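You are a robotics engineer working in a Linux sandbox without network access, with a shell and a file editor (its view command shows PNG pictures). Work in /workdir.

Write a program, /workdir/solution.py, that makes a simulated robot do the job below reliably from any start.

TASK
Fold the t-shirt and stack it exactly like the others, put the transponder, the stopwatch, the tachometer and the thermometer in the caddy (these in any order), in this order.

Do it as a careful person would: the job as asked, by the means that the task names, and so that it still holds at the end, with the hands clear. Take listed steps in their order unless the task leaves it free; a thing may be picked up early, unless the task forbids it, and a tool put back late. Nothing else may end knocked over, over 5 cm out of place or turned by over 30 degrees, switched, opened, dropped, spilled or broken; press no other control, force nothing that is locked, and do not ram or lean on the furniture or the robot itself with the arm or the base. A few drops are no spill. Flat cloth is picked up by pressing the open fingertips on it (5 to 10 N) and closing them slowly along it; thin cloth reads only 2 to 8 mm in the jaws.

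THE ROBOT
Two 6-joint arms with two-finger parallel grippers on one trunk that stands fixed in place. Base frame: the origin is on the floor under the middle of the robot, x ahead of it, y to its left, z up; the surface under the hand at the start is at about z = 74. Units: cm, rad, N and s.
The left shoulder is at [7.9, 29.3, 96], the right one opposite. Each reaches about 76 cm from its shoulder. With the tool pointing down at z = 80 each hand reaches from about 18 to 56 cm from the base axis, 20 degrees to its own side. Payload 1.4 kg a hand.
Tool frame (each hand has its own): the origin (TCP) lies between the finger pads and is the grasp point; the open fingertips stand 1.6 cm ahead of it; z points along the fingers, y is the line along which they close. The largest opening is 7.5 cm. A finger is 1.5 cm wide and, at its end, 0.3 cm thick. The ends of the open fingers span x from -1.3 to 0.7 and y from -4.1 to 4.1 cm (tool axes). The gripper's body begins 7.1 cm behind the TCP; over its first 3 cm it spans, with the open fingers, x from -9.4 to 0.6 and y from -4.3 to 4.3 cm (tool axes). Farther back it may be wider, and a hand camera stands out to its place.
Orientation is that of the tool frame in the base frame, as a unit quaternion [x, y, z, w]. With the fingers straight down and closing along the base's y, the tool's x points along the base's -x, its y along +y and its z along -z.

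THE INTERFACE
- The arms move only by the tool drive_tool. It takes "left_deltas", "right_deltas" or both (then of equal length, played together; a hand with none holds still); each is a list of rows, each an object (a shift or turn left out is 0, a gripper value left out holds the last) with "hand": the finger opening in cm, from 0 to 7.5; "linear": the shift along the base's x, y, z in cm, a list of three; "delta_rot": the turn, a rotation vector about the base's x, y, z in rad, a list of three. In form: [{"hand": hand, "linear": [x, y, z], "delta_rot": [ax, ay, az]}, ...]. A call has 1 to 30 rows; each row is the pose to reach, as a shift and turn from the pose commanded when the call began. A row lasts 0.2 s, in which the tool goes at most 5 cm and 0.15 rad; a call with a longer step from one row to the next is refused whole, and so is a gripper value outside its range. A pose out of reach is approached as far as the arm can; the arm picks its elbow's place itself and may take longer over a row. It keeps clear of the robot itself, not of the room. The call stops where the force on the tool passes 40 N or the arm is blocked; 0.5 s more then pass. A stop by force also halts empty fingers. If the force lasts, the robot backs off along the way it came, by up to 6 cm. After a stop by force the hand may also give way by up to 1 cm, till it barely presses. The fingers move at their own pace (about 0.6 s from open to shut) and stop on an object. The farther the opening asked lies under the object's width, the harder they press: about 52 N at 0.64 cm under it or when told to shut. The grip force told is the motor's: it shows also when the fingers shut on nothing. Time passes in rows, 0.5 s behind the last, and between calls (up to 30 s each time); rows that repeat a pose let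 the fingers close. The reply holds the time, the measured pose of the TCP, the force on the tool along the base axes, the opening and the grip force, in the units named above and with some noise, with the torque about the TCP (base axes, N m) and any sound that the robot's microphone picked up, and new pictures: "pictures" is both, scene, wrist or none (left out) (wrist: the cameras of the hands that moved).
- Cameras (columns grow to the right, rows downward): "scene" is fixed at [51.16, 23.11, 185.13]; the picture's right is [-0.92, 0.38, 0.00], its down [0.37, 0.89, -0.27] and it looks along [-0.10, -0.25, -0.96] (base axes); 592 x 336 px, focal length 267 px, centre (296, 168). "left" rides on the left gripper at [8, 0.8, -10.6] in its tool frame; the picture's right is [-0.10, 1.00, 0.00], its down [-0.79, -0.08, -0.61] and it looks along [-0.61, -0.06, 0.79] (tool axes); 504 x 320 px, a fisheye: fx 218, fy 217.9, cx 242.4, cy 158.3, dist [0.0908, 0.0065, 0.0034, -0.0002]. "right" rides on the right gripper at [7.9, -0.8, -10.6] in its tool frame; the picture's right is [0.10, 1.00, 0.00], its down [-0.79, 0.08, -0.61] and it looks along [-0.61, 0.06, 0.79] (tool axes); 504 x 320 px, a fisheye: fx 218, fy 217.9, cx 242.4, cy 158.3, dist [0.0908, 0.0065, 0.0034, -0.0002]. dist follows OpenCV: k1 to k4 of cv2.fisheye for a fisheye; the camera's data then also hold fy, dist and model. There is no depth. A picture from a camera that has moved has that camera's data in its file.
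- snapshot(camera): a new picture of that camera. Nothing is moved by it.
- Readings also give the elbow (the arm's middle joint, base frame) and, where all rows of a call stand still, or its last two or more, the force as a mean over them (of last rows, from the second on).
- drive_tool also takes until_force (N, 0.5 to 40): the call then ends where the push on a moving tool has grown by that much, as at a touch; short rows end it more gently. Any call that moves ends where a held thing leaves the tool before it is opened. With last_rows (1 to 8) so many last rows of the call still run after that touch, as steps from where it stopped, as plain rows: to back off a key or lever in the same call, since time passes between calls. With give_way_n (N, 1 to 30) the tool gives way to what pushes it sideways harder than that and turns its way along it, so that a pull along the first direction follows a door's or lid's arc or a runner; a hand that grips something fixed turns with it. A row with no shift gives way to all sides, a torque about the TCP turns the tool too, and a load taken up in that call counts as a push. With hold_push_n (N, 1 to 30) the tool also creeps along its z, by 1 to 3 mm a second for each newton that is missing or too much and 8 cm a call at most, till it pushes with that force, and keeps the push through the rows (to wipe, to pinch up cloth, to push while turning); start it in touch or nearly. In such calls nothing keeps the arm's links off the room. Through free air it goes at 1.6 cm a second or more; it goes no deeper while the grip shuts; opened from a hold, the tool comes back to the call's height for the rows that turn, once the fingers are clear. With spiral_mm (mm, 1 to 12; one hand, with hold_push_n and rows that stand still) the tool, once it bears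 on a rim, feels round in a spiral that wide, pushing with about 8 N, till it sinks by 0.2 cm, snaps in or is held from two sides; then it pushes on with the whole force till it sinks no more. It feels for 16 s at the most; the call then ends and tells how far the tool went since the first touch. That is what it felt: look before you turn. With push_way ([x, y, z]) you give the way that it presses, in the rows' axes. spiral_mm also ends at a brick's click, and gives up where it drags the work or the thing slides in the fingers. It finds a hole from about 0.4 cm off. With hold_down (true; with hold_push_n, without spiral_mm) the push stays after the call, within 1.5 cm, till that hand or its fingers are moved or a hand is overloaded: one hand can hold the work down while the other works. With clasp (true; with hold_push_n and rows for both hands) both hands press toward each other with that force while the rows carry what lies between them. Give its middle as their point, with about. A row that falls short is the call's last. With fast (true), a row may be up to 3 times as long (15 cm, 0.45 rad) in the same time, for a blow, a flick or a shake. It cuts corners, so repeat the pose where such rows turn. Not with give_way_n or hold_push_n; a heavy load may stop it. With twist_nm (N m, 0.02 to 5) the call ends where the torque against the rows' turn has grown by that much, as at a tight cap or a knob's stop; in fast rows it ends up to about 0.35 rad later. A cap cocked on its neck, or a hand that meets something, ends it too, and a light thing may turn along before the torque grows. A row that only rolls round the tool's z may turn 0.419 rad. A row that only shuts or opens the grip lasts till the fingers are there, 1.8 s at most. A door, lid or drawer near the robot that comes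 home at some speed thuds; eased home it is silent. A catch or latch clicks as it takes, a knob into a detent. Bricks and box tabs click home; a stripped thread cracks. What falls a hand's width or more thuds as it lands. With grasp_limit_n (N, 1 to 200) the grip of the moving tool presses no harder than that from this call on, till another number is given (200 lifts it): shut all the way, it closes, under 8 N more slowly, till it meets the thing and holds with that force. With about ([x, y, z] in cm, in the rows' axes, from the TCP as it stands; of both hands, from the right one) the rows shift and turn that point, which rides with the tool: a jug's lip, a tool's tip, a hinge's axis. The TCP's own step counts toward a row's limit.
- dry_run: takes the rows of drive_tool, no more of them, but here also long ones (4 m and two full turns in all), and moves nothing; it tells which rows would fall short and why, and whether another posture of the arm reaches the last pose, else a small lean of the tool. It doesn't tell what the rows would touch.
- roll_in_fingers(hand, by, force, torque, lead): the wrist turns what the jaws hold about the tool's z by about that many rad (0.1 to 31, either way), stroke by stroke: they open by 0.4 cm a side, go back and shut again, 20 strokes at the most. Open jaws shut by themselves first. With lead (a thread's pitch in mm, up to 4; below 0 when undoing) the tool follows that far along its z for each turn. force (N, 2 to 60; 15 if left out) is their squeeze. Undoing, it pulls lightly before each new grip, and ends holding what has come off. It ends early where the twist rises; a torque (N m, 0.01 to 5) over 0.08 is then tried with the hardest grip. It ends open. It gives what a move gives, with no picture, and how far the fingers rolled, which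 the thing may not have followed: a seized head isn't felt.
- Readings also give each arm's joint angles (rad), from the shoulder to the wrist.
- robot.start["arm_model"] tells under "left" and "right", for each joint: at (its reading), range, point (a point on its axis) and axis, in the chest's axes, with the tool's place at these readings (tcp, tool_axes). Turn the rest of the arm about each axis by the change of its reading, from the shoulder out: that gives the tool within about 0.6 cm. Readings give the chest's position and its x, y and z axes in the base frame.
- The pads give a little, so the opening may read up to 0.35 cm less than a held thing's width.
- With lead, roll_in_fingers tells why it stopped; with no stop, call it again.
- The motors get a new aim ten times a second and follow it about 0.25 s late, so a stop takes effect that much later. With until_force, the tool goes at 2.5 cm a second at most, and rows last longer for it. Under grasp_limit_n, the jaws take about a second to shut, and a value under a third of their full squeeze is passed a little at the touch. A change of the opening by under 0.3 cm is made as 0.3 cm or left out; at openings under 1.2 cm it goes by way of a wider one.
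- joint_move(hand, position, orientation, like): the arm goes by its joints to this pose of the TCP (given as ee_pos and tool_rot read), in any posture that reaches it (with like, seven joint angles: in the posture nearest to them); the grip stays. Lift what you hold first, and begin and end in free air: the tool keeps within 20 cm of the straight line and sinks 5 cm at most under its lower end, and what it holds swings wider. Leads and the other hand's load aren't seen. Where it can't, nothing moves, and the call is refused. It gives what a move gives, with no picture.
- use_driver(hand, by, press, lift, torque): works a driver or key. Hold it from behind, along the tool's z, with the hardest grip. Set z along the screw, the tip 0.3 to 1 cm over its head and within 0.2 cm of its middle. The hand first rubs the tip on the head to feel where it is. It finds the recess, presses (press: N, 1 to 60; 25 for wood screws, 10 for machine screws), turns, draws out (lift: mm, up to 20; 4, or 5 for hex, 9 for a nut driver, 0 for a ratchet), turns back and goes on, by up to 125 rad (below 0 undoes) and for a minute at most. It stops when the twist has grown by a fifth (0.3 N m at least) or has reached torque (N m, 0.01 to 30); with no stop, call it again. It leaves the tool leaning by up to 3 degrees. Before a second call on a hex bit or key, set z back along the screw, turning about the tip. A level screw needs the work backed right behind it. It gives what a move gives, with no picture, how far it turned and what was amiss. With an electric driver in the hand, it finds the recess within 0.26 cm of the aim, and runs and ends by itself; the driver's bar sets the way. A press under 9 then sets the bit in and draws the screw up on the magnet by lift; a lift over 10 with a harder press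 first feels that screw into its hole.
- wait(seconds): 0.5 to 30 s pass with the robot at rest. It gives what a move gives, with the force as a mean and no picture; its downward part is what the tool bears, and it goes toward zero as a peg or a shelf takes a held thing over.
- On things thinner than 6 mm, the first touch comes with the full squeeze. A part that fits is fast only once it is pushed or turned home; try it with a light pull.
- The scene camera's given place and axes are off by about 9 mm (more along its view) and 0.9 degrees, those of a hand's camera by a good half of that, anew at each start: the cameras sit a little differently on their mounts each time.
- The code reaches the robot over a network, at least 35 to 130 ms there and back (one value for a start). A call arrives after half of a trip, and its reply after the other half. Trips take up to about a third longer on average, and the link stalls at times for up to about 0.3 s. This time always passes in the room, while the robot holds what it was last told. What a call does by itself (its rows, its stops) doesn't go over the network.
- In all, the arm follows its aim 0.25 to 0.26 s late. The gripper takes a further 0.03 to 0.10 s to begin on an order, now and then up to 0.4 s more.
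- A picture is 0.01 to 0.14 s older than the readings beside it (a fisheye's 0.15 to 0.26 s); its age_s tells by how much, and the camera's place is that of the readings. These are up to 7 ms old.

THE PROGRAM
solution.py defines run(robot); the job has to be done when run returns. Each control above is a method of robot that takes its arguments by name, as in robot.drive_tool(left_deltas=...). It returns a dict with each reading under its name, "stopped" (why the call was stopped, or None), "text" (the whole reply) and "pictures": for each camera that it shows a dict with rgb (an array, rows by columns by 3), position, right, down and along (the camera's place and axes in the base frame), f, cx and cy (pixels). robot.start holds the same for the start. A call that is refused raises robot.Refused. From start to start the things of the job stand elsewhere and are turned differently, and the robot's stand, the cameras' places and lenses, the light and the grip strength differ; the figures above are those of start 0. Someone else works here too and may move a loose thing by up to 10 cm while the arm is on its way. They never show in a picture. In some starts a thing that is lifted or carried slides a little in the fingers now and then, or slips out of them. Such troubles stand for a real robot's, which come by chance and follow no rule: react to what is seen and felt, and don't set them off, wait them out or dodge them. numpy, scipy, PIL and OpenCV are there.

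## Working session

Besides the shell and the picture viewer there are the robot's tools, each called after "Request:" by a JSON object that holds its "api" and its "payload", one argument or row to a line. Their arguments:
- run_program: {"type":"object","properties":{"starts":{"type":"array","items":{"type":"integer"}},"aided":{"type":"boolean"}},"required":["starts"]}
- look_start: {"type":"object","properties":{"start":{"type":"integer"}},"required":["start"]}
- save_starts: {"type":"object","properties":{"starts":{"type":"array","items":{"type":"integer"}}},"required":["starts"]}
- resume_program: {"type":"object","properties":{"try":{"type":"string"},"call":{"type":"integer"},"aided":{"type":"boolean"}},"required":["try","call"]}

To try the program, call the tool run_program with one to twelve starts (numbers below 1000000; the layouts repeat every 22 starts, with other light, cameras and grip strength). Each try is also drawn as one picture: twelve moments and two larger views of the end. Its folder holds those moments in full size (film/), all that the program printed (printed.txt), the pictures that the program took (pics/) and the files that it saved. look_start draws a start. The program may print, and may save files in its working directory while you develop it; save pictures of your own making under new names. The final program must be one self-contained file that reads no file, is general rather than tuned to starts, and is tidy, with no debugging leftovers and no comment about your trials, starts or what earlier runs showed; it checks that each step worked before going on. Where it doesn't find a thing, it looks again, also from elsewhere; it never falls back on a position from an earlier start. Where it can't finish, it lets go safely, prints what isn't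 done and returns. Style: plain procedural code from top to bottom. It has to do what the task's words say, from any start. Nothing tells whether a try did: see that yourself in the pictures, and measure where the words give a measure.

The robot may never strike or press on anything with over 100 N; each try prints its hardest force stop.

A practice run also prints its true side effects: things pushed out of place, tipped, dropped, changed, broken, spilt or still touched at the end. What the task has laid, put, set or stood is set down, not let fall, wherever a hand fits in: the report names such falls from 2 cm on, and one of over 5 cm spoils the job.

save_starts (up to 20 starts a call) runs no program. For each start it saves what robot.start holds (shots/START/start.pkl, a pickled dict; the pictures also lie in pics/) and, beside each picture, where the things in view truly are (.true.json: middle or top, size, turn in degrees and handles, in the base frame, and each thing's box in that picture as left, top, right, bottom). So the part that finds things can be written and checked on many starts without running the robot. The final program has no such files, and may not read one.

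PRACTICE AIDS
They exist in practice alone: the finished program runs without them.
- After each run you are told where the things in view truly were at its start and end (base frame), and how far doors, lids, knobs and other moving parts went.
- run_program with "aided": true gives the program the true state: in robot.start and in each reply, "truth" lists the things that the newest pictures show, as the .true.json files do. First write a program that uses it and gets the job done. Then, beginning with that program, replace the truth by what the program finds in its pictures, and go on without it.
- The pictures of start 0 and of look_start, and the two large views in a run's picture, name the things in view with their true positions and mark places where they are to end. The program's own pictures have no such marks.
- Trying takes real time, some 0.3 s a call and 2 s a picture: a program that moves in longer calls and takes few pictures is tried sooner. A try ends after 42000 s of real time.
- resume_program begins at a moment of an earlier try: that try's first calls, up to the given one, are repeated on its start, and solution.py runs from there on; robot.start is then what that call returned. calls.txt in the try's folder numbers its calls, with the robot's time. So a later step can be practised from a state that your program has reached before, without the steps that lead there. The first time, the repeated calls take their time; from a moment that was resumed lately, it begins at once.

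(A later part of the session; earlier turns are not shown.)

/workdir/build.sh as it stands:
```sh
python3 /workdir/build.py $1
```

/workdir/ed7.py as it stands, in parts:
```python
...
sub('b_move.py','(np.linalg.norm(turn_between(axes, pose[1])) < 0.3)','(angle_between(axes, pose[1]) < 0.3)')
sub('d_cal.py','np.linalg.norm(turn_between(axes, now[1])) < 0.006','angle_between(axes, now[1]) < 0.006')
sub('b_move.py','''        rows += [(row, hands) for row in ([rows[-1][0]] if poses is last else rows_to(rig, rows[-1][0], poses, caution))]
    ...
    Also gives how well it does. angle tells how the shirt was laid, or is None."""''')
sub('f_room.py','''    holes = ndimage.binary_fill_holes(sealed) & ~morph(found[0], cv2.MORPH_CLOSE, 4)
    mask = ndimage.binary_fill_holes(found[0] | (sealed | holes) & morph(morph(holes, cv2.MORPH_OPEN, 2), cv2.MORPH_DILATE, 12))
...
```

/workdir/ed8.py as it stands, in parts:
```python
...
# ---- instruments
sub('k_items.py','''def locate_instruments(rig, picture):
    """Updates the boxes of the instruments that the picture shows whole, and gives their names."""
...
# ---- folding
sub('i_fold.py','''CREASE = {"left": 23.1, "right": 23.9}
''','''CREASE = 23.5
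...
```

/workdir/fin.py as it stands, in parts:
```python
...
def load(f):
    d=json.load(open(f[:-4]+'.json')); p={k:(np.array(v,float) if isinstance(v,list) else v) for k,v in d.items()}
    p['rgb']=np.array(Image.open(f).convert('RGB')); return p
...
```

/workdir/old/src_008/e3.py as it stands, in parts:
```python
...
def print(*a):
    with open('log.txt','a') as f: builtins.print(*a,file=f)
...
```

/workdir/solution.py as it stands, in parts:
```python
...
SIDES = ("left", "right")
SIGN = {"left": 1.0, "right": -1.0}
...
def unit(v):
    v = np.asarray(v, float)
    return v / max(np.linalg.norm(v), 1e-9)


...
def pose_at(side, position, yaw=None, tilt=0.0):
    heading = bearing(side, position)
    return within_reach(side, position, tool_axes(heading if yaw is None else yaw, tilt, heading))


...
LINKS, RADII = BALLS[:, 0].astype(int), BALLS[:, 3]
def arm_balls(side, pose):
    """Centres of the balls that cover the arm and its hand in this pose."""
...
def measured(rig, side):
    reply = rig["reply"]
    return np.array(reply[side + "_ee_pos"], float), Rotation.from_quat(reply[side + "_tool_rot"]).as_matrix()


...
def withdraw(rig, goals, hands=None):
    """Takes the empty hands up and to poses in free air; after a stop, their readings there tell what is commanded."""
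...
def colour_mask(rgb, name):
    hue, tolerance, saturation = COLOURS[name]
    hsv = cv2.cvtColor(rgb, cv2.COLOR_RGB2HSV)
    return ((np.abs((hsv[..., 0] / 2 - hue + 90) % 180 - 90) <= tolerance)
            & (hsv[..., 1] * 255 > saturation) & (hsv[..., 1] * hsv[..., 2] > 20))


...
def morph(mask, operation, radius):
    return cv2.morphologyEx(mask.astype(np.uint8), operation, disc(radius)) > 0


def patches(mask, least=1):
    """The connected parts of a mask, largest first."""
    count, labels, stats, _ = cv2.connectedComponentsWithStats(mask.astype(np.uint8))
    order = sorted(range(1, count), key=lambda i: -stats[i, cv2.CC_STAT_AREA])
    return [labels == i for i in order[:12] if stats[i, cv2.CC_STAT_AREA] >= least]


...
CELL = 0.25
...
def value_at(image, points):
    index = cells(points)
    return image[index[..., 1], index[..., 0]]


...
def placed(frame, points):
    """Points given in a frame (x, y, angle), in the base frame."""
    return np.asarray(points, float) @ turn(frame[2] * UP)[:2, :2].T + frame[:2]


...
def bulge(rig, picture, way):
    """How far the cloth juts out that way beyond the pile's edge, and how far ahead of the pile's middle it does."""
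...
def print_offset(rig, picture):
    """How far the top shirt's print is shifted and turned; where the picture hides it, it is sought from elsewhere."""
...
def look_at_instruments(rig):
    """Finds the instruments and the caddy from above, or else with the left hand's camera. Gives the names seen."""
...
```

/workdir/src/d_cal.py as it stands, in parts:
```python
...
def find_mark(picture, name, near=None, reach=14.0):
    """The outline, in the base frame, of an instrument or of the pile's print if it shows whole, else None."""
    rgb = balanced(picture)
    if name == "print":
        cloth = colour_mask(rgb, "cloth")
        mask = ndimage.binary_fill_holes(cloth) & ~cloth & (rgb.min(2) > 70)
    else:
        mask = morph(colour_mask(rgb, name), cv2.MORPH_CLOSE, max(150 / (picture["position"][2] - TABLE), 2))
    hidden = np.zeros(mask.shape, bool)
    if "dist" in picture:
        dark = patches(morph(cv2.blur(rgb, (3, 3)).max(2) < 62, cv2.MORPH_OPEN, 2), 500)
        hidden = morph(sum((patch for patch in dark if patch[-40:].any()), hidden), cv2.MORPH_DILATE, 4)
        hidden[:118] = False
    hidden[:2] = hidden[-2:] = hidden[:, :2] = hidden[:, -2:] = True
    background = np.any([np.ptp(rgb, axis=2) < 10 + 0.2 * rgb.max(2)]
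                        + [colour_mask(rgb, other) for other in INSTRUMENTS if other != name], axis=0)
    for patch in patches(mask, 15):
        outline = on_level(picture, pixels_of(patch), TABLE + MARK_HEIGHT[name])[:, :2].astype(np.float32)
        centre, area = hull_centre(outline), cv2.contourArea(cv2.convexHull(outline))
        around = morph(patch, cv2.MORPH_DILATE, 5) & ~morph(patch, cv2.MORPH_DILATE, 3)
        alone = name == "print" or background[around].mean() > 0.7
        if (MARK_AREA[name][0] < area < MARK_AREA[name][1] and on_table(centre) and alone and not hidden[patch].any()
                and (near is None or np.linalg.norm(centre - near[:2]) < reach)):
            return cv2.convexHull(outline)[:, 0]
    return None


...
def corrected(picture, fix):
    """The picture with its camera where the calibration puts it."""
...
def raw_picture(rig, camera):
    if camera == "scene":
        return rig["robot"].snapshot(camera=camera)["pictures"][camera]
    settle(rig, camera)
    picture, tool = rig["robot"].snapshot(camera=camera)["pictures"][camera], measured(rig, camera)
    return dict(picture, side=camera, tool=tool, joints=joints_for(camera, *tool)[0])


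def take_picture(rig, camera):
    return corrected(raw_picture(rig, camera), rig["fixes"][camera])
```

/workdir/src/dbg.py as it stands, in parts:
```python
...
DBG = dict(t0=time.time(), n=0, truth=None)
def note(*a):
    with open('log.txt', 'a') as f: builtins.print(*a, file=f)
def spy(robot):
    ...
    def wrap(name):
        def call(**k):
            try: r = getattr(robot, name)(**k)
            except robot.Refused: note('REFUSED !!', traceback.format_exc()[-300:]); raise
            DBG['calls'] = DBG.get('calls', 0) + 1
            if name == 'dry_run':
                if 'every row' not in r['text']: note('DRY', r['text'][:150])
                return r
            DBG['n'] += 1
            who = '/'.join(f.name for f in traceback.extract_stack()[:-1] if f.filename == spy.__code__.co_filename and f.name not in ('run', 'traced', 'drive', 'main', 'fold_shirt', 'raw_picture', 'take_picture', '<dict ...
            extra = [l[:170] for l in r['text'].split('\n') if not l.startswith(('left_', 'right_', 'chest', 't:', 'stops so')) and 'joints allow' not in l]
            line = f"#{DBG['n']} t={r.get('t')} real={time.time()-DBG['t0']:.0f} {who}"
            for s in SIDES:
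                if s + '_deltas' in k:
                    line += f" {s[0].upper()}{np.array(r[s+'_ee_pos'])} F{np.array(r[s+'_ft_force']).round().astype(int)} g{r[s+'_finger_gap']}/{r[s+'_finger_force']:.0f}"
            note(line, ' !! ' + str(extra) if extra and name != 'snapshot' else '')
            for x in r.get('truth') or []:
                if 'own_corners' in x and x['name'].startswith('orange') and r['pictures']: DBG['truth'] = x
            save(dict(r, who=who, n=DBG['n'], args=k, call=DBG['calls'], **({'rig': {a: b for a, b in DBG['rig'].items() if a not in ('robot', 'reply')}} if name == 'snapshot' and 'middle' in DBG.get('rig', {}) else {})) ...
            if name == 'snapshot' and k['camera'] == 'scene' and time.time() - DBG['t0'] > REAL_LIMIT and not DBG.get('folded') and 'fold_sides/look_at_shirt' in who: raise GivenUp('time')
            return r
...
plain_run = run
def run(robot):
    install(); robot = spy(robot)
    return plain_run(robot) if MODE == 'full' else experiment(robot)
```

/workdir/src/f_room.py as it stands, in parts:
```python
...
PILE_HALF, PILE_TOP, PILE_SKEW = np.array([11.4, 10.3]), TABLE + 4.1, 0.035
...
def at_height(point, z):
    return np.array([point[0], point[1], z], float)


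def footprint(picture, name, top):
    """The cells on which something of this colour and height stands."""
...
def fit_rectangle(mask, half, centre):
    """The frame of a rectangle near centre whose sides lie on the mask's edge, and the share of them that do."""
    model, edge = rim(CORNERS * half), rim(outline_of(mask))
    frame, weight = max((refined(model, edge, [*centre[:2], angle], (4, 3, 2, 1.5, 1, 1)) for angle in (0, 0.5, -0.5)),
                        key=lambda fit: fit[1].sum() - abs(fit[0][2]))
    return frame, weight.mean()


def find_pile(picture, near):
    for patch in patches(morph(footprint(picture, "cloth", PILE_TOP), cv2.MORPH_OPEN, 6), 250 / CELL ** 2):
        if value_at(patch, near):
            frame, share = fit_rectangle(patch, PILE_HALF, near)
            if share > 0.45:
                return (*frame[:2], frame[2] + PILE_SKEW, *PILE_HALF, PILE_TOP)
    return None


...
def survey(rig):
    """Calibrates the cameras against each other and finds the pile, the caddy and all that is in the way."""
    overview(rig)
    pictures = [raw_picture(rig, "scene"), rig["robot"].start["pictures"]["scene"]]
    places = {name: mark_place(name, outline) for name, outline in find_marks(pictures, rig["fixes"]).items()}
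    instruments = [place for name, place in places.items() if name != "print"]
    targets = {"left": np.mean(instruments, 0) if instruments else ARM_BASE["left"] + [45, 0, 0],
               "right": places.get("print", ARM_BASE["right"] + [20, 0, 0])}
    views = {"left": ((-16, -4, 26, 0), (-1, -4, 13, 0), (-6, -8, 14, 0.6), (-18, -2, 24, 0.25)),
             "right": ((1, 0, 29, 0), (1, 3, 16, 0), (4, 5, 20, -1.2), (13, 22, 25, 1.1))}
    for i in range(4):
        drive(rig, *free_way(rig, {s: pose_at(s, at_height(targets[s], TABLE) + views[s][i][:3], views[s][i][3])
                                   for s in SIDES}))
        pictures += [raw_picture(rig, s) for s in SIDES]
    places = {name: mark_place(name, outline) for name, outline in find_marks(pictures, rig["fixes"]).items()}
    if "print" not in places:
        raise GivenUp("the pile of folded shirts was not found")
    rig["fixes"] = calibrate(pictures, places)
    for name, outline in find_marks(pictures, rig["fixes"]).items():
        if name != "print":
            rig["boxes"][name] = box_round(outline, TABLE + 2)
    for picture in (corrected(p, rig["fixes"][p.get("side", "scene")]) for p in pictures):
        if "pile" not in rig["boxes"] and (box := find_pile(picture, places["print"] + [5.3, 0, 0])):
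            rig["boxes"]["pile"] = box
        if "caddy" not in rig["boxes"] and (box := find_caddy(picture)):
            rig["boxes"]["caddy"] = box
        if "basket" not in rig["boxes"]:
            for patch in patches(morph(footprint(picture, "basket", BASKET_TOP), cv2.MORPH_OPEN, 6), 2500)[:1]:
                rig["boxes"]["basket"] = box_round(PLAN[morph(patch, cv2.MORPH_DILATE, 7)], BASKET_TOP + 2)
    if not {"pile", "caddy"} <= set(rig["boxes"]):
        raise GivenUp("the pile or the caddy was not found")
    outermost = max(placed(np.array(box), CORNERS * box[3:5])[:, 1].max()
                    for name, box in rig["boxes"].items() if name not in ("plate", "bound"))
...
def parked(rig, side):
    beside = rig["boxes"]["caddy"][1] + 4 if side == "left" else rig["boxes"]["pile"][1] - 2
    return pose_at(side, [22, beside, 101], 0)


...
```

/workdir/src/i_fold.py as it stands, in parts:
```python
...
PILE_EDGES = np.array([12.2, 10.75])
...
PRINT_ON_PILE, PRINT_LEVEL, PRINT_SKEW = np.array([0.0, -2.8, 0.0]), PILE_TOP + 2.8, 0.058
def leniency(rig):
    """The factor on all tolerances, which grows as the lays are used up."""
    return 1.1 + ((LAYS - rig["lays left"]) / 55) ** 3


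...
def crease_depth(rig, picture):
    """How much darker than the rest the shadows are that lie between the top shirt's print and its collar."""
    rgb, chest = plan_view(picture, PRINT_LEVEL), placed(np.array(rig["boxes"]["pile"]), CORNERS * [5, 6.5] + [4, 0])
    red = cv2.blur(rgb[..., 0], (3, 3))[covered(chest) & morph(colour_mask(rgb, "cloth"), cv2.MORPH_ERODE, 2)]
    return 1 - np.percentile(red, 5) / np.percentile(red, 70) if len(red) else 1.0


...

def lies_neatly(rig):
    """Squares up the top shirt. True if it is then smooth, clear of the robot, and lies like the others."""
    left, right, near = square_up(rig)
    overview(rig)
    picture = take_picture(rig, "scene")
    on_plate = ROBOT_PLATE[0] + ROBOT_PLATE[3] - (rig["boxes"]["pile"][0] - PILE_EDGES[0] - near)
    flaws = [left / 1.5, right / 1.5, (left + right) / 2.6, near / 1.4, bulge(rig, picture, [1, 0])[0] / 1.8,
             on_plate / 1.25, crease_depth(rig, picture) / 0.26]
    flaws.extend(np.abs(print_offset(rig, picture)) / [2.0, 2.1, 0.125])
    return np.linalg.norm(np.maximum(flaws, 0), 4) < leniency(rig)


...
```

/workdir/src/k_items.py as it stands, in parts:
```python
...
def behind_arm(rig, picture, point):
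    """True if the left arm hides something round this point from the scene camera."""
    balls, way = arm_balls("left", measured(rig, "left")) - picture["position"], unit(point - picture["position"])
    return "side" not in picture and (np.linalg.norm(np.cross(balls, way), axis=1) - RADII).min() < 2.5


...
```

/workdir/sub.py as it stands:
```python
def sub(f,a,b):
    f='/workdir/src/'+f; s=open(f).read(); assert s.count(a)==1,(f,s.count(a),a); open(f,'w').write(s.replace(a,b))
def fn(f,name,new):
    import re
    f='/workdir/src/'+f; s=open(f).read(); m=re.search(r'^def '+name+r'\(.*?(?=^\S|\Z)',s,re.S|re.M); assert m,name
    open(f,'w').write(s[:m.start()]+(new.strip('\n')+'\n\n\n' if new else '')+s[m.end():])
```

View /workdir/v/m_near.png

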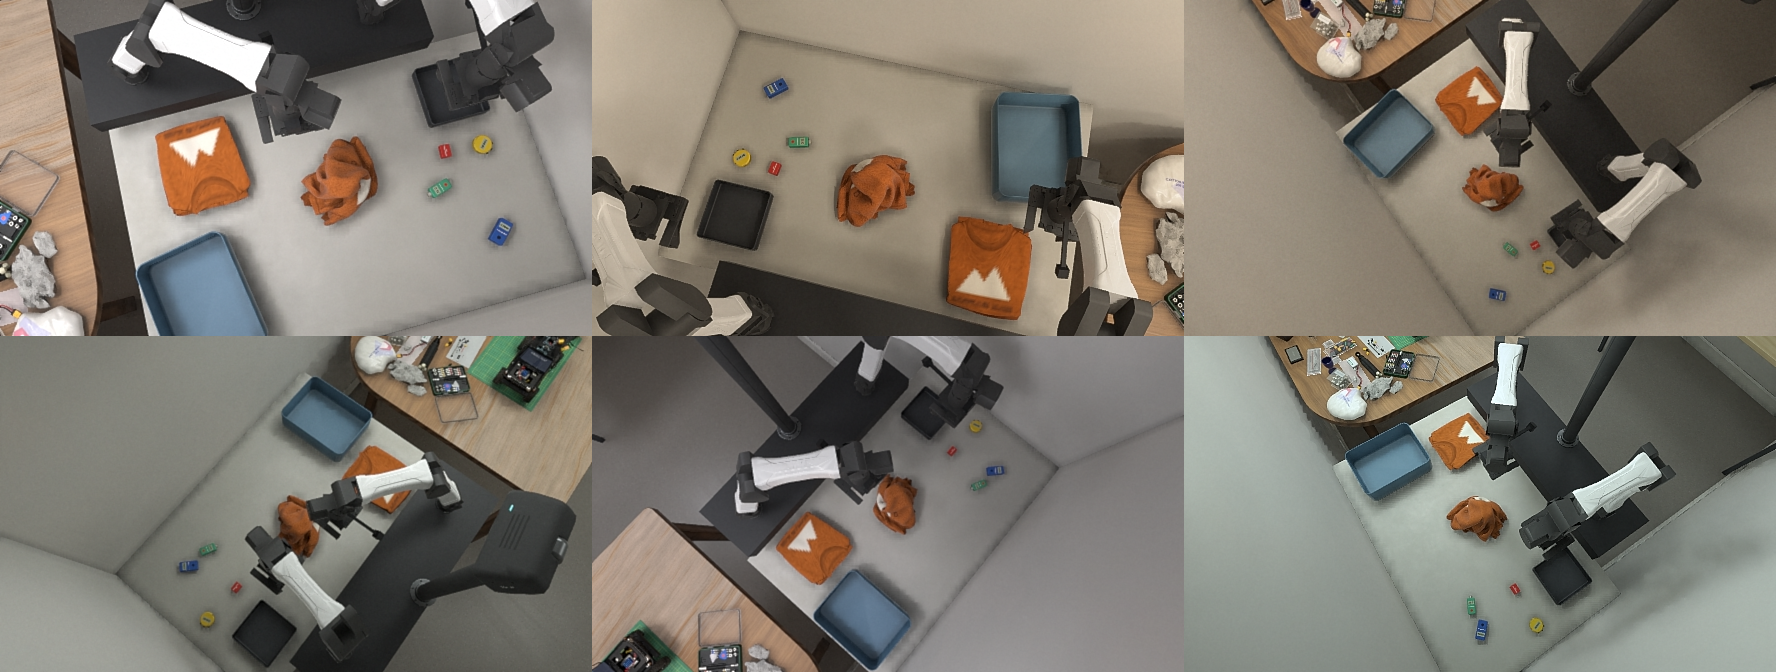

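```bash
cd /workdir; export OMP_NUM_THREADS=1; mkdir -p old/030/src; cp src/*.py old/030/src/; cat > ed9.py <<'E'
from sub import *
fn('f_room.py','find_pile','''
def find_pile(pictures, near):
    """The pile's box, from the picture that shows most of its edge, or None."""
    fits = [fit_rectangle(patch, PILE_HALF, near) for picture in pictures
            for patch in patches(morph(footprint(picture, "cloth", PILE_TOP), cv2.MORPH_OPEN, 6), 250 / CELL ** 2)
            if value_at(patch, near)]
    frame, share = max(fits, key=lambda fit: fit[1], default=(None, 0))
    return (*frame[:2], frame[2] + PILE_SKEW, *PILE_HALF, PILE_TOP) if share > 0.45 else None
''')
fn('f_room.py','overview','''
def drawn_in(side):
    return pose_at(side, [21, 14 * SIGN[side], 103], -0.5 * SIGN[side])


def swung_out():
    return pose_at("right", [22, -42, 101], 0)


def overview(rig, right=None):
    """Draws both hands in before the chest, clear of the pile and the caddy, or takes the right one to this pose."""
    withdraw(rig, {"left": drawn_in("left"), "right": right or drawn_in("right")}, dict.fromkeys(SIDES, 0))


def sight_gap(side, pose, eye, point):
    """How far the line of sight from the eye to the point passes by an arm in this pose."""
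    return (np.linalg.norm(np.cross(arm_balls(side, pose) - eye, unit(point - eye)), axis=1) - RADII).min()
''')
sub('f_room.py','''    pictures = [raw_picture(rig, "scene"), rig["robot"].start["pictures"]["scene"]]
''','''    pictures = [raw_picture(rig, "scene"), rig["robot"].start["pictures"]["scene"]]
    overview(rig, swung_out())
    pictures.append(raw_picture(rig, "scene"))
''')
sub('f_room.py','''    for picture in (corrected(p, rig["fixes"][p.get("side", "scene")]) for p in pictures):
        if "pile" not in rig["boxes"] and (box := find_pile(picture, places["print"] + [5.3, 0, 0])):
            rig["boxes"]["pile"] = box
''','''    pictures = [corrected(picture, rig["fixes"][picture.get("side", "scene")]) for picture in pictures]
    near = places["print"] + [5.3, 0, 0]
    if box := find_pile(pictures[:3], near) or find_pile(pictures[3:], near):
        rig["boxes"]["pile"] = box
    for picture in pictures:
''')
sub('k_items.py','''    balls, way = arm_balls("left", measured(rig, "left")) - picture["position"], unit(point - picture["position"])
    return "side" not in picture and (np.linalg.norm(np.cross(balls, way), axis=1) - RADII).min() < 2.5
''','''    return "side" not in picture and sight_gap("left", measured(rig, "left"), picture["position"], point) < 2.5
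''')
sub('i_fold.py','''def lies_neatly(rig):''','''def look_at_pile(rig):
    """A picture from above, with the right arm where it hides least of the pile."""
    eye = np.array(rig["robot"].start["pictures"]["scene"]["position"])
    places = placed(np.array(rig["boxes"]["pile"]), np.mgrid[-0.6:1:5j, -0.7:0.7:5j].reshape(2, -1).T * PILE_EDGES)

    def hidden(pose):
        return sum(sight_gap("right", pose, eye, at_height(place, PRINT_LEVEL)) < 0.5 for place in places)

    overview(rig, min(drawn_in("right"), swung_out(), parked(rig, "right"), key=hidden))
    return take_picture(rig, "scene")


def lies_neatly(rig):''')
sub('i_fold.py','''    overview(rig)
    picture = take_picture(rig, "scene")
    on_plate''','''    picture = look_at_pile(rig)
    on_plate''')
sub('i_fold.py','/ 55) ** 3','/ 70) ** 4')
sub('d_cal.py','''    for patch in patches(mask, 15):
''','''    with_basket = ndimage.label(mask | colour_mask(rgb, "basket"))[0]
    for patch in patches(mask, 15):
''')
sub('d_cal.py','''        alone = name == "print" or background[around].mean() > 0.7
''','''        alone = name == "print" or (background[around].mean() > 0.7
                                    and np.isin(with_basket, with_basket[patch]).sum() < 9 * patch.sum())
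''')
E
python ed9.py; sh build.sh final; awk 'length>120' solution.py; cat > cs1.py <<'E'
# crease measure of the untouched pile: arm drawn in against arm parked
import sys,numpy as np,rd
ns={}; exec(open('/workdir/solution.py').read(),ns); globals().update({k:v for k,v in ns.items() if not k.startswith('__')})
for s in (106,107,110,112,117,119):
    L=rd.load(f'runs/030_start{s}'); S=[r for r in L if 'scene' in r['pictures'] and 'rig' in r]
    a=[r for r in S if 'look_at_instruments' in r['who']][0]; b=[r for r in S if 'look_at_shirt' in r['who']][0]
    out=[]
    for r in (a,b):
        p=r['pictures']['scene']; p=corrected(dict(p,**{k:np.array(p[k]) for k in('position','right','down','along')}),r['rig']['fixes']['scene'])
        out+=[round(float(crease_depth(r['rig'],p)),2)]
    print(s,out,flush=True)
E
timeout 100 python cs1.py
```

```text
106 [0.17, 0.17]
107 [0.17, 0.17]
110 [0.17, 0.17]
112 [0.17, 0.17]
117 [0.33, 0.16]
119 [0.18, 0.18]
```

```bash
cd /workdir; export OMP_NUM_THREADS=1; mkdir -p old/031; cp solution.py old/031/solution_final.py; cat > src/var.py <<'E'
MODE='survey'; REAL_LIMIT=7000; HARD_LIMIT=600
def variant(i): pass
def experiment(robot):
    def only_look(rig):
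        look_at_instruments(rig); p=look_at_pile(rig); note('POSE',rig['aim']['right'][0]); crease_depth(rig,p); bulge(rig,p,[1,0]); print_offset(rig,p)
    globals().update(make_room=only_look,fold_shirt=lambda rig:0,fill_caddy=lambda rig:0)
    plain_run(robot)
E
python - <<'E'
import sys; sys.path.insert(0,'/workdir')
from sub import *
sub('dbg.py',"""        def call(**k):
""","""        def call(**k):
            if time.time() - DBG['t0'] > HARD_LIMIT: raise TimeoutError
""")
sub('dbg.py',"""    return plain_run(robot) if MODE == 'full' else experiment(robot)""","""    try: return plain_run(robot) if MODE == 'full' else experiment(robot)
    except TimeoutError: print('Not done: cut off by the practice time cap')""")
E
sh build.sh; OPEN=1 timeout 200 python t6.py 0 1
```

```text
-- 0 middle 3.1 pile [ 30.4 -32.9   0.1]
   sim 421.2 cpu 8.1 -1.7 side(15) fold(13) 1.4 hem*(14) side(14) fold(13)
-- 1 middle -2.8 pile [ 28.9 -39.5   0. ]
   sim 244.6 cpu 5.3 1.8 hem*(14) side(15) side*(12) fold(12)
```

Request:
{"api": "run_program", "payload": {
  "starts": [108,117,123,14,18,10,32,15,19,119,2,28]
}}

```text
start 108: the program ran to its end; ended at 35 s after 40 calls; force stops 0; side effects: none; picture: runs/032_start108/film.png
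truly, at the start (base frame, cm): orange club t-shirt middle [44.0, -4.7, 77.7], its own corners (two of the hem, then the upper outer ends) [[45.2, -11.5, 74.2], [42.2, -7.1, 74.2], [43.0, 6.3, 74.1], [50.3, -6.1, 74.5]], the middle of its top edge [44.7, -1.3, 79.8], 16% lying open; transponder middle [44.9, 24.9, 74.8], turned -119.0 degrees; race caddy top [28.2, 31.7, 74.4], turned -90.0 degrees; stopwatch middle [68.3, 37.4, 74.8], turned 25.0 degrees; tachometer middle [44.5, 34.4, 74.9], turned 54.0 degrees; thermometer middle [53.0, 24.9, 74.9], turned -45.0 degrees; caddy middle [28.2, 31.7, 75.7], turned -90.0 degrees
truly, at the end (base frame, cm): orange club t-shirt middle [44.0, -4.7, 77.7], its own corners (two of the hem, then the upper outer ends) [[45.2, -11.5, 74.2], [42.2, -7.1, 74.2], [43.0, 6.3, 74.1], [50.3, -6.1, 74.5]], the middle of its top edge [44.7, -1.3, 79.8], 16% lying open; transponder middle [44.9, 24.9, 74.8], turned -119.0 degrees; race caddy top [28.2, 31.7, 74.4], turned -90.0 degrees; stopwatch middle [68.3, 37.4, 74.8], turned 25.0 degrees; tachometer middle [44.5, 34.4, 74.9], turned 54.0 degrees; thermometer middle [53.0, 24.9, 74.9], turned -45.0 degrees; caddy middle [28.2, 31.7, 75.7], turned -90.0 degrees; folded club t-shirt middle [29.3, -42.6, 77.1], turned -90.0 degrees; folded club t-shirt middle [29.0, -43.5, 75.0], turned -93.0 degrees

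start 117: the program ran to its end; ended at 35 s after 40 calls; force stops 0; side effects: none; picture: runs/032_start117/film.png
truly, at the start (base frame, cm): orange club t-shirt middle [44.0, 5.3, 77.7], its own corners (two of the hem, then the upper outer ends) [[45.2, -1.5, 74.2], [42.2, 2.9, 74.2], [43.0, 16.3, 74.1], [50.3, 3.9, 74.5]], the middle of its top edge [44.7, 8.7, 79.8], 16% lying open; transponder middle [41.6, 33.3, 74.8], turned -40.0 degrees; race caddy top [28.2, 41.7, 74.4], turned -90.0 degrees; stopwatch middle [50.6, 48.0, 74.8], turned 93.0 degrees; tachometer middle [49.8, 37.8, 74.9], turned -80.0 degrees; thermometer middle [53.9, 29.7, 74.9], turned 82.0 degrees; caddy middle [28.2, 41.7, 75.7], turned -90.0 degrees; folded club t-shirt middle [29.9, -32.2, 77.1], turned -88.0 degrees; folded club t-shirt middle [29.7, -33.0, 75.0], turned -91.0 degrees
truly, at the end (base frame, cm): orange club t-shirt middle [44.0, 5.3, 77.7], its own corners (two of the hem, then the upper outer ends) [[45.2, -1.5, 74.2], [42.2, 2.9, 74.2], [43.0, 16.3, 74.1], [50.3, 3.9, 74.5]], the middle of its top edge [44.7, 8.7, 79.8], 16% lying open; transponder middle [41.6, 33.3, 74.8], turned -40.0 degrees; race caddy top [28.2, 41.7, 74.4], turned -90.0 degrees; stopwatch middle [50.6, 48.0, 74.8], turned 93.0 degrees; tachometer middle [49.8, 37.8, 74.9], turned -80.0 degrees; thermometer middle [53.9, 29.7, 74.9], turned 82.0 degrees; folded club t-shirt middle [29.9, -32.2, 77.1], turned -88.0 degrees; folded club t-shirt middle [29.7, -33.0, 75.0], turned -91.0 degrees; caddy middle [28.2, 41.7, 75.7], turned -90.0 degrees
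truly, parts that move: bit case lid turns from 0 (shut) to 180 (open) degrees: 180 at the start, 180 to 180 on the way, 180 at the end

start 123: the program ran to its end; ended at 34 s after 39 calls; force stops 0; side effects: none; picture: runs/032_start123/film.png
truly, at the start (base frame, cm): orange club t-shirt middle [42.1, -4.5, 77.5], its own corners (two of the hem, then the upper outer ends) [[50.2, -5.0, 74.2], [42.6, -6.8, 74.1], [40.4, 5.3, 74.1], [48.2, -11.8, 74.3]], the middle of its top edge [33.0, 0.8, 74.1], 17% lying open; transponder middle [41.9, 23.9, 74.8], turned -97.0 degrees; race caddy top [28.2, 31.7, 74.4], turned -90.0 degrees; stopwatch middle [52.1, 37.2, 74.8], turned -30.0 degrees; tachometer middle [65.7, 27.5, 74.9], turned -84.0 degrees; thermometer middle [48.0, 23.3, 74.9], turned -143.0 degrees; caddy middle [28.2, 31.7, 75.7], turned -90.0 degrees; folded club t-shirt middle [30.0, -40.2, 77.1], turned -87.0 degrees; folded club t-shirt middle [30.0, -40.8, 75.0], turned -89.0 degrees
truly, at the end (base frame, cm): orange club t-shirt middle [42.1, -4.5, 77.5], its own corners (two of the hem, then the upper outer ends) [[50.2, -5.0, 74.2], [42.6, -6.8, 74.1], [40.4, 5.3, 74.1], [48.2, -11.8, 74.3]], the middle of its top edge [33.0, 0.8, 74.1], 17% lying open; transponder middle [41.9, 23.9, 74.8], turned -97.0 degrees; race caddy top [28.2, 31.7, 74.4], turned -90.0 degrees; stopwatch middle [52.1, 37.2, 74.8], turned -30.0 degrees; tachometer middle [65.7, 27.5, 74.9], turned -84.0 degrees; thermometer middle [48.0, 23.3, 74.9], turned -143.0 degrees; caddy middle [28.2, 31.7, 75.7], turned -90.0 degrees; folded club t-shirt middle [30.0, -40.2, 77.1], turned -87.0 degrees; folded club t-shirt middle [30.0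, -40.8, 75.0], turned -89.0 degrees

start 14: the program ran to its end; ended at 34 s after 38 calls; force stops 0; side effects: none; picture: runs/032_start14/film.png
truly, at the start (base frame, cm): orange club t-shirt middle [42.0, -2.3, 77.7], its own corners (two of the hem, then the upper outer ends) [[40.8, 4.5, 74.2], [43.8, 0.0, 74.2], [43.0, -13.3, 74.1], [35.7, -0.9, 74.5]], the middle of its top edge [41.3, -5.7, 79.8], 17% lying open; transponder middle [56.2, 19.4, 74.8], turned -24.0 degrees; race caddy top [28.2, 31.7, 74.4], turned -90.0 degrees; stopwatch middle [47.8, 42.8, 74.8], turned 82.0 degrees; tachometer middle [51.5, 33.6, 74.9], turned -3.0 degrees; thermometer middle [61.8, 23.6, 74.9], turned 178.0 degrees; caddy middle [28.2, 31.7, 75.7], turned -90.0 degrees; folded club t-shirt middle [30.1, -42.8, 77.1], turned -89.0 degrees
truly, at the end (base frame, cm): orange club t-shirt middle [42.0, -2.3, 77.7], its own corners (two of the hem, then the upper outer ends) [[40.8, 4.5, 74.2], [43.8, 0.0, 74.2], [43.0, -13.3, 74.1], [35.7, -0.9, 74.5]], the middle of its top edge [41.3, -5.7, 79.8], 17% lying open; transponder middle [56.2, 19.4, 74.8], turned -24.0 degrees; race caddy top [28.2, 31.7, 74.4], turned -90.0 degrees; stopwatch middle [47.8, 42.8, 74.8], turned 82.0 degrees; tachometer middle [51.5, 33.6, 74.9], turned -3.0 degrees; thermometer middle [61.8, 23.6, 74.9], turned 178.0 degrees; caddy middle [28.2, 31.7, 75.7], turned -90.0 degrees; folded club t-shirt middle [30.1, -42.8, 77.1], turned -89.0 degrees; folded club t-shirt middle [29.9, -43.6, 75.0], turned -91.0 degrees
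truly, parts that move: bit case lid turns from 0 (shut) to 180 (open) degrees: 180 at the start, 180 to 180 on the way, 180 at the end

start 18: the program ran to its end; ended at 34 s after 39 calls; force stops 0; side effects: none; picture: runs/032_start18/film.png
truly, at the start (base frame, cm): orange club t-shirt middle [42.1, 5.5, 77.5], its own corners (two of the hem, then the upper outer ends) [[50.2, 5.0, 74.2], [42.6, 3.2, 74.1], [40.4, 15.3, 74.1], [48.2, -1.8, 74.3]], the middle of its top edge [33.0, 10.8, 74.1], 17% lying open; transponder middle [45.7, 36.2, 74.8], turned 90.0 degrees; race caddy top [28.2, 41.7, 74.4], turned -90.0 degrees; stopwatch middle [46.4, 50.7, 74.8], turned 16.0 degrees; tachometer middle [63.7, 41.1, 74.9], turned -45.0 degrees; thermometer middle [62.3, 32.1, 74.9], turned 152.0 degrees; caddy middle [28.2, 41.7, 75.7], turned -90.0 degrees; folded club t-shirt middle [29.9, -27.5, 77.1], turned -87.0 degrees; folded club t-shirt middle [29.9, -28.1, 75.0], turned -89.0 degrees
truly, at the end (base frame, cm): orange club t-shirt middle [42.1, 5.5, 77.5], its own corners (two of the hem, then the upper outer ends) [[50.2, 5.0, 74.2], [42.6, 3.2, 74.1], [40.4, 15.3, 74.1], [48.2, -1.8, 74.3]], the middle of its top edge [33.0, 10.8, 74.1], 17% lying open; transponder middle [45.7, 36.2, 74.8], turned 90.0 degrees; race caddy top [28.2, 41.7, 74.4], turned -90.0 degrees; stopwatch middle [46.4, 50.7, 74.8], turned 16.0 degrees; tachometer middle [63.7, 41.1, 74.9], turned -45.0 degrees; thermometer middle [62.3, 32.1, 74.9], turned 152.0 degrees; folded club t-shirt middle [29.9, -27.5, 77.1], turned -87.0 degrees; folded club t-shirt middle [29.9, -28.1, 75.0], turned -89.0 degrees; caddy middle [28.2, 41.7, 75.7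], turned -90.0 degrees
truly, parts that move: bit case lid turns from 0 (shut) to 180 (open) degrees: 180 at the start, 180 to 180 on the way, 180 at the end

start 10: the program ran to its end; ended at 32 s after 39 calls; force stops 0; side effects: none; picture: runs/032_start10/film.png
truly, at the start (base frame, cm): orange club t-shirt middle [43.9, 12.5, 77.5], its own corners (two of the hem, then the upper outer ends) [[35.8, 12.9, 74.2], [43.4, 14.8, 74.1], [45.6, 2.7, 74.1], [37.8, 19.8, 74.3]], the middle of its top edge [53.0, 7.2, 74.1], 17% lying open; transponder middle [43.1, 40.7, 74.8], turned -5.0 degrees; race caddy top [28.2, 46.7, 74.4], turned -90.0 degrees; stopwatch middle [44.0, 50.7, 74.8], turned -44.0 degrees; tachometer middle [66.4, 47.5, 74.9], turned 44.0 degrees; thermometer middle [52.1, 35.9, 74.9], turned -164.0 degrees; caddy middle [28.2, 46.7, 75.7], turned -90.0 degrees; folded club t-shirt middle [30.6, -21.0, 77.1], turned -87.0 degrees; folded club t-shirt middle [30.6, -21.6, 75.0], turned -89.0 degrees
truly, at the end (base frame, cm): orange club t-shirt middle [43.9, 12.5, 77.5], its own corners (two of the hem, then the upper outer ends) [[35.8, 12.9, 74.2], [43.4, 14.8, 74.1], [45.6, 2.7, 74.1], [37.8, 19.8, 74.3]], the middle of its top edge [53.0, 7.2, 74.1], 17% lying open; transponder middle [43.1, 40.7, 74.8], turned -5.0 degrees; race caddy top [28.2, 46.7, 74.4], turned -90.0 degrees; stopwatch middle [44.0, 50.7, 74.8], turned -44.0 degrees; tachometer middle [66.4, 47.5, 74.9], turned 44.0 degrees; thermometer middle [52.1, 35.9, 74.9], turned -164.0 degrees; folded club t-shirt middle [30.6, -21.0, 77.1], turned -87.0 degrees; folded club t-shirt middle [30.6, -21.6, 75.0], turned -89.0 degrees;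 caddy middle [28.2, 46.7, 75.7], turned -90.0 degrees
truly, parts that move: bit case lid turns from 0 (shut) to 180 (open) degrees: 180 at the start, 180 to 180 on the way, 180 at the end

start 32: the program ran to its end; ended at 35 s after 39 calls; force stops 0; side effects: none; picture: runs/032_start32/film.png
truly, at the start (base frame, cm): orange club t-shirt middle [43.9, 12.5, 77.5], its own corners (two of the hem, then the upper outer ends) [[35.8, 13.0, 74.2], [43.4, 14.8, 74.1], [45.6, 2.7, 74.1], [37.8, 19.8, 74.3]], the middle of its top edge [53.0, 7.2, 74.1], 17% lying open; transponder middle [43.1, 40.7, 74.8], turned -5.0 degrees; race caddy top [28.2, 46.7, 74.4], turned -90.0 degrees; stopwatch middle [44.0, 50.7, 74.8], turned -44.0 degrees; tachometer middle [66.3, 47.5, 74.9], turned 44.0 degrees; thermometer middle [52.0, 36.0, 74.9], turned -164.0 degrees; folded club t-shirt middle [30.6, -21.0, 77.1], turned -87.0 degrees; folded club t-shirt middle [30.6, -21.6, 75.0], turned -89.0 degrees; caddy middle [28.2, 46.7, 75.7], turned -90.0 degrees; washing basket middle [64.0, -27.7, 78.2], turned 10.0 degrees; crumpled tissue middle [40.0, -63.4, 76.7]; crumpled tissue middle [47.4, -67.2, 77.2]; bit case lid middle [22.9, -66.0, 76.4], turned to 180.0 degrees (shut 0.0, open 180.0); cotton wool bag middle [63.6, -65.7, 78.4], turned -90.0 degrees
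truly, at the end (base frame, cm): orange club t-shirt middle [43.9, 12.5, 77.5], its own corners (two of the hem, then the upper outer ends) [[35.8, 13.0, 74.2], [43.4, 14.8, 74.1], [45.6, 2.7, 74.1], [37.8, 19.8, 74.3]], the middle of its top edge [53.0, 7.2, 74.1], 17% lying open; transponder middle [43.1, 40.7, 74.8], turned -5.0 degrees; race caddy top [28.2, 46.7, 74.4], turned -90.0 degrees; stopwatch middle [44.0, 50.7, 74.8], turned -44.0 degrees; tachometer middle [66.3, 47.5, 74.9], turned 44.0 degrees; thermometer middle [52.0, 36.0, 74.9], turned -164.0 degrees; folded club t-shirt middle [30.6, -21.0, 77.1], turned -87.0 degrees; folded club t-shirt middle [30.6, -21.6, 75.0], turned -89.0 degrees; caddy middle [28.2, 46.7, 75.7], turned -90.0 degrees
truly, parts that move: bit case lid turns from 0 (shut) to 180 (open) degrees: 180 at the start, 180 to 180 on the way, 180 at the end

start 15: the program ran to its end; ended at 34 s after 38 calls; force stops 0; side effects: none; picture: runs/032_start15/film.png
truly, at the start (base frame, cm): orange club t-shirt middle [42.0, 2.7, 77.7], its own corners (two of the hem, then the upper outer ends) [[40.8, 9.5, 74.2], [43.8, 5.0, 74.2], [43.0, -8.3, 74.1], [35.7, 4.1, 74.5]], the middle of its top edge [41.3, -0.7, 79.8], 17% lying open; transponder middle [42.2, 29.0, 74.8], turned -161.0 degrees; race caddy top [28.2, 36.7, 74.4], turned -90.0 degrees; stopwatch middle [47.4, 44.8, 74.8], turned -168.0 degrees; tachometer middle [57.9, 39.3, 74.9], turned -87.0 degrees; thermometer middle [49.7, 28.8, 74.9], turned -40.0 degrees; caddy middle [28.2, 36.7, 75.7], turned -90.0 degrees; folded club t-shirt middle [30.1, -37.8, 77.1], turned -89.0 degrees; folded club t-shirt middle [29.9, -38.6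, 75.0], turned -91.0 degrees
truly, at the end (base frame, cm): orange club t-shirt middle [42.0, 2.7, 77.7], its own corners (two of the hem, then the upper outer ends) [[40.8, 9.5, 74.2], [43.8, 5.0, 74.2], [43.0, -8.3, 74.1], [35.7, 4.1, 74.5]], the middle of its top edge [41.3, -0.7, 79.8], 17% lying open; transponder middle [42.2, 29.0, 74.8], turned -161.0 degrees; race caddy top [28.2, 36.7, 74.4], turned -90.0 degrees; stopwatch middle [47.4, 44.8, 74.8], turned -168.0 degrees; tachometer middle [57.9, 39.3, 74.9], turned -87.0 degrees; thermometer middle [49.7, 28.8, 74.9], turned -40.0 degrees; folded club t-shirt middle [30.1, -37.8, 77.1], turned -89.0 degrees; caddy middle [28.2, 36.7, 75.7], turned -90.0 degrees; folded club t-shirt middle [29.9, -38.6, 75.0], turned -91.0 degrees
truly, parts that move: bit case lid turns from 0 (shut) to 180 (open) degrees: 180 at the start, 180 to 180 on the way, 180 at the end

start 19: the program ran to its end; ended at 35 s after 38 calls; force stops 0; side effects: none; picture: runs/032_start19/film.png
truly, at the start (base frame, cm): orange club t-shirt middle [42.1, 5.5, 77.5], its own corners (two of the hem, then the upper outer ends) [[50.2, 5.0, 74.2], [42.6, 3.2, 74.1], [40.4, 15.3, 74.1], [48.2, -1.8, 74.3]], the middle of its top edge [33.0, 10.8, 74.1], 17% lying open; transponder middle [47.6, 34.7, 74.8], turned 74.0 degrees; race caddy top [28.2, 41.7, 74.4], turned -90.0 degrees; stopwatch middle [43.3, 43.0, 74.8], turned -100.0 degrees; tachometer middle [55.9, 48.2, 74.9], turned 155.0 degrees; thermometer middle [58.5, 35.2, 74.9], turned -58.0 degrees; caddy middle [28.2, 41.7, 75.7], turned -90.0 degrees; folded club t-shirt middle [30.1, -32.8, 77.1], turned -89.0 degrees; folded club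 t-shirt middle [29.9, -33.6, 75.0], turned -91.0 degrees
truly, at the end (base frame, cm): orange club t-shirt middle [42.1, 5.5, 77.5], its own corners (two of the hem, then the upper outer ends) [[50.2, 5.0, 74.2], [42.6, 3.2, 74.1], [40.4, 15.3, 74.1], [48.2, -1.8, 74.3]], the middle of its top edge [33.0, 10.8, 74.1], 17% lying open; transponder middle [47.6, 34.7, 74.8], turned 74.0 degrees; race caddy top [28.2, 41.7, 74.4], turned -90.0 degrees; stopwatch middle [43.3, 43.0, 74.8], turned -100.0 degrees; tachometer middle [55.9, 48.2, 74.9], turned 155.0 degrees; thermometer middle [58.5, 35.2, 74.9], turned -58.0 degrees; folded club t-shirt middle [30.1, -32.8, 77.1], turned -89.0 degrees; folded club t-shirt middle [29.9, -33.6, 75.0], turned -91.0 degrees; caddy middle [28.2, 41.7, 75.7], turned -90.0 degrees
truly, parts that move: bit case lid turns from 0 (shut) to 180 (open) degrees: 180 at the start, 180 to 180 on the way, 180 at the end

start 119: the program ran to its end; ended at 40 s after 43 calls; force stops 0; side effects: none; picture: runs/032_start119/film.png
truly, at the start (base frame, cm): orange club t-shirt middle [42.0, 7.7, 77.7], its own corners (two of the hem, then the upper outer ends) [[40.8, 14.5, 74.2], [43.8, 10.0, 74.2], [43.0, -3.3, 74.1], [35.7, 9.1, 74.5]], the middle of its top edge [41.3, 4.3, 79.8], 17% lying open; transponder middle [47.8, 36.0, 74.8], turned -71.0 degrees; race caddy top [28.2, 41.7, 74.4], turned -90.0 degrees; stopwatch middle [43.4, 45.5, 74.8], turned -99.0 degrees; tachometer middle [43.8, 53.5, 74.9], turned -145.0 degrees; thermometer middle [61.8, 34.0, 74.9], turned 114.0 degrees; caddy middle [28.2, 41.7, 75.7], turned -90.0 degrees; folded club t-shirt middle [31.1, -33.0, 77.1],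 turned -91.0 degrees; folded club t-shirt middle [30.8, -33.9, 75.0], turned -93.0 degrees
truly, at the end (base frame, cm): orange club t-shirt middle [42.0, 7.7, 77.7], its own corners (two of the hem, then the upper outer ends) [[40.8, 14.5, 74.2], [43.8, 10.0, 74.2], [43.0, -3.3, 74.1], [35.7, 9.1, 74.5]], the middle of its top edge [41.3, 4.3, 79.8], 17% lying open; transponder middle [47.8, 36.0, 74.8], turned -71.0 degrees; race caddy top [28.2, 41.7, 74.4], turned -90.0 degrees; stopwatch middle [43.4, 45.5, 74.8], turned -99.0 degrees; tachometer middle [43.8, 53.5, 74.9], turned -145.0 degrees; thermometer middle [61.8, 34.0, 74.9], turned 114.0 degrees; folded club t-shirt middle [31.1, -33.0, 77.1], turned -91.0 degrees; folded club t-shirt middle [30.8, -33.9, 75.0], turned -93.0 degrees; caddy middle [28.2, 41.7, 75.7], turned -90.0 degrees
truly, parts that move: bit case lid turns from 0 (shut) to 180 (open) degrees: 180 at the start, 180 to 180 on the way, 180 at the end

start 2: the program ran to its end; ended at 32 s after 39 calls; force stops 0; side effects: none; picture: runs/032_start2/film.png
truly, at the start (base frame, cm): orange club t-shirt middle [43.9, 2.5, 77.5], its own corners (two of the hem, then the upper outer ends) [[35.8, 2.9, 74.2], [43.4, 4.8, 74.1], [45.6, -7.3, 74.1], [37.8, 9.8, 74.3]], the middle of its top edge [53.0, -2.8, 74.1], 17% lying open; transponder middle [43.2, 30.4, 74.8], turned -109.0 degrees; race caddy top [28.2, 36.7, 74.4], turned -90.0 degrees; stopwatch middle [44.0, 40.7, 74.8], turned -36.0 degrees; tachometer middle [52.8, 39.0, 74.9], turned -1.0 degrees; thermometer middle [61.3, 30.1, 74.9], turned 45.0 degrees; caddy middle [28.2, 36.7, 75.7], turned -90.0 degrees; folded club t-shirt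 middle [29.7, -37.7, 77.1], turned -92.0 degrees; folded club t-shirt middle [29.4, -38.7, 75.0], turned -94.0 degrees
truly, at the end (base frame, cm): orange club t-shirt middle [43.9, 2.5, 77.5], its own corners (two of the hem, then the upper outer ends) [[35.8, 2.9, 74.2], [43.4, 4.8, 74.1], [45.6, -7.3, 74.1], [37.8, 9.8, 74.3]], the middle of its top edge [53.0, -2.8, 74.1], 17% lying open; transponder middle [43.2, 30.4, 74.8], turned -109.0 degrees; race caddy top [28.2, 36.7, 74.4], turned -90.0 degrees; stopwatch middle [44.0, 40.7, 74.8], turned -36.0 degrees; tachometer middle [52.8, 39.0, 74.9], turned -1.0 degrees; thermometer middle [61.3, 30.1, 74.9], turned 45.0 degrees; folded club t-shirt middle [29.7, -37.7, 77.1], turned -92.0 degrees; caddy middle [28.2, 36.7, 75.7], turned -90.0 degrees; folded club t-shirt middle [29.4, -38.7, 75.0], turned -94.0 degrees
truly, parts that move: bit case lid turns from 0 (shut) to 180 (open) degrees: 180 at the start, 180 to 180 on the way, 180 at the end

start 28: the program ran to its end; ended at 37 s after 42 calls; force stops 0; side effects: none; picture: runs/032_start28/film.png
truly, at the start (base frame, cm): orange club t-shirt middle [44.0, 0.3, 77.7], its own corners (two of the hem, then the upper outer ends) [[45.2, -6.5, 74.2], [42.2, -2.1, 74.2], [43.0, 11.3, 74.1], [50.3, -1.1, 74.5]], the middle of its top edge [44.7, 3.7, 79.8], 16% lying open; transponder middle [43.4, 28.9, 74.8], turned 20.0 degrees; race caddy top [28.2, 36.7, 74.4], turned -90.0 degrees; stopwatch middle [53.9, 34.3, 74.8], turned 107.0 degrees; tachometer middle [62.2, 32.8, 74.9], turned -78.0 degrees; thermometer middle [51.7, 26.2, 74.9], turned 130.0 degrees; caddy middle [28.2, 36.7, 75.7], turned -90.0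 degrees; folded club t-shirt middle [32.0, -37.2, 77.1], turned -94.0 degrees; folded club t-shirt middle [31.7, -38.4, 75.0], turned -96.0 degrees
truly, at the end (base frame, cm): orange club t-shirt middle [44.0, 0.3, 77.7], its own corners (two of the hem, then the upper outer ends) [[45.2, -6.5, 74.2], [42.2, -2.1, 74.2], [43.0, 11.3, 74.1], [50.3, -1.1, 74.5]], the middle of its top edge [44.7, 3.7, 79.8], 16% lying open; transponder middle [43.4, 28.9, 74.8], turned 20.0 degrees; race caddy top [28.2, 36.7, 74.4], turned -90.0 degrees; stopwatch middle [53.9, 34.3, 74.8], turned 107.0 degrees; tachometer middle [62.2, 32.8, 74.9], turned -78.0 degrees; thermometer middle [51.7, 26.2, 74.9], turned 130.0 degrees; folded club t-shirt middle [32.0, -37.2, 77.1], turned -94.0 degrees; caddy middle [28.2, 36.7, 75.7], turned -90.0 degrees; folded club t-shirt middle [31.7, -38.4, 75.0], turned -96.0 degrees
truly, parts that move: bit case lid turns from 0 (shut) to 180 (open) degrees: 180 at the start, 180 to 180 on the way, 180 at the end
```

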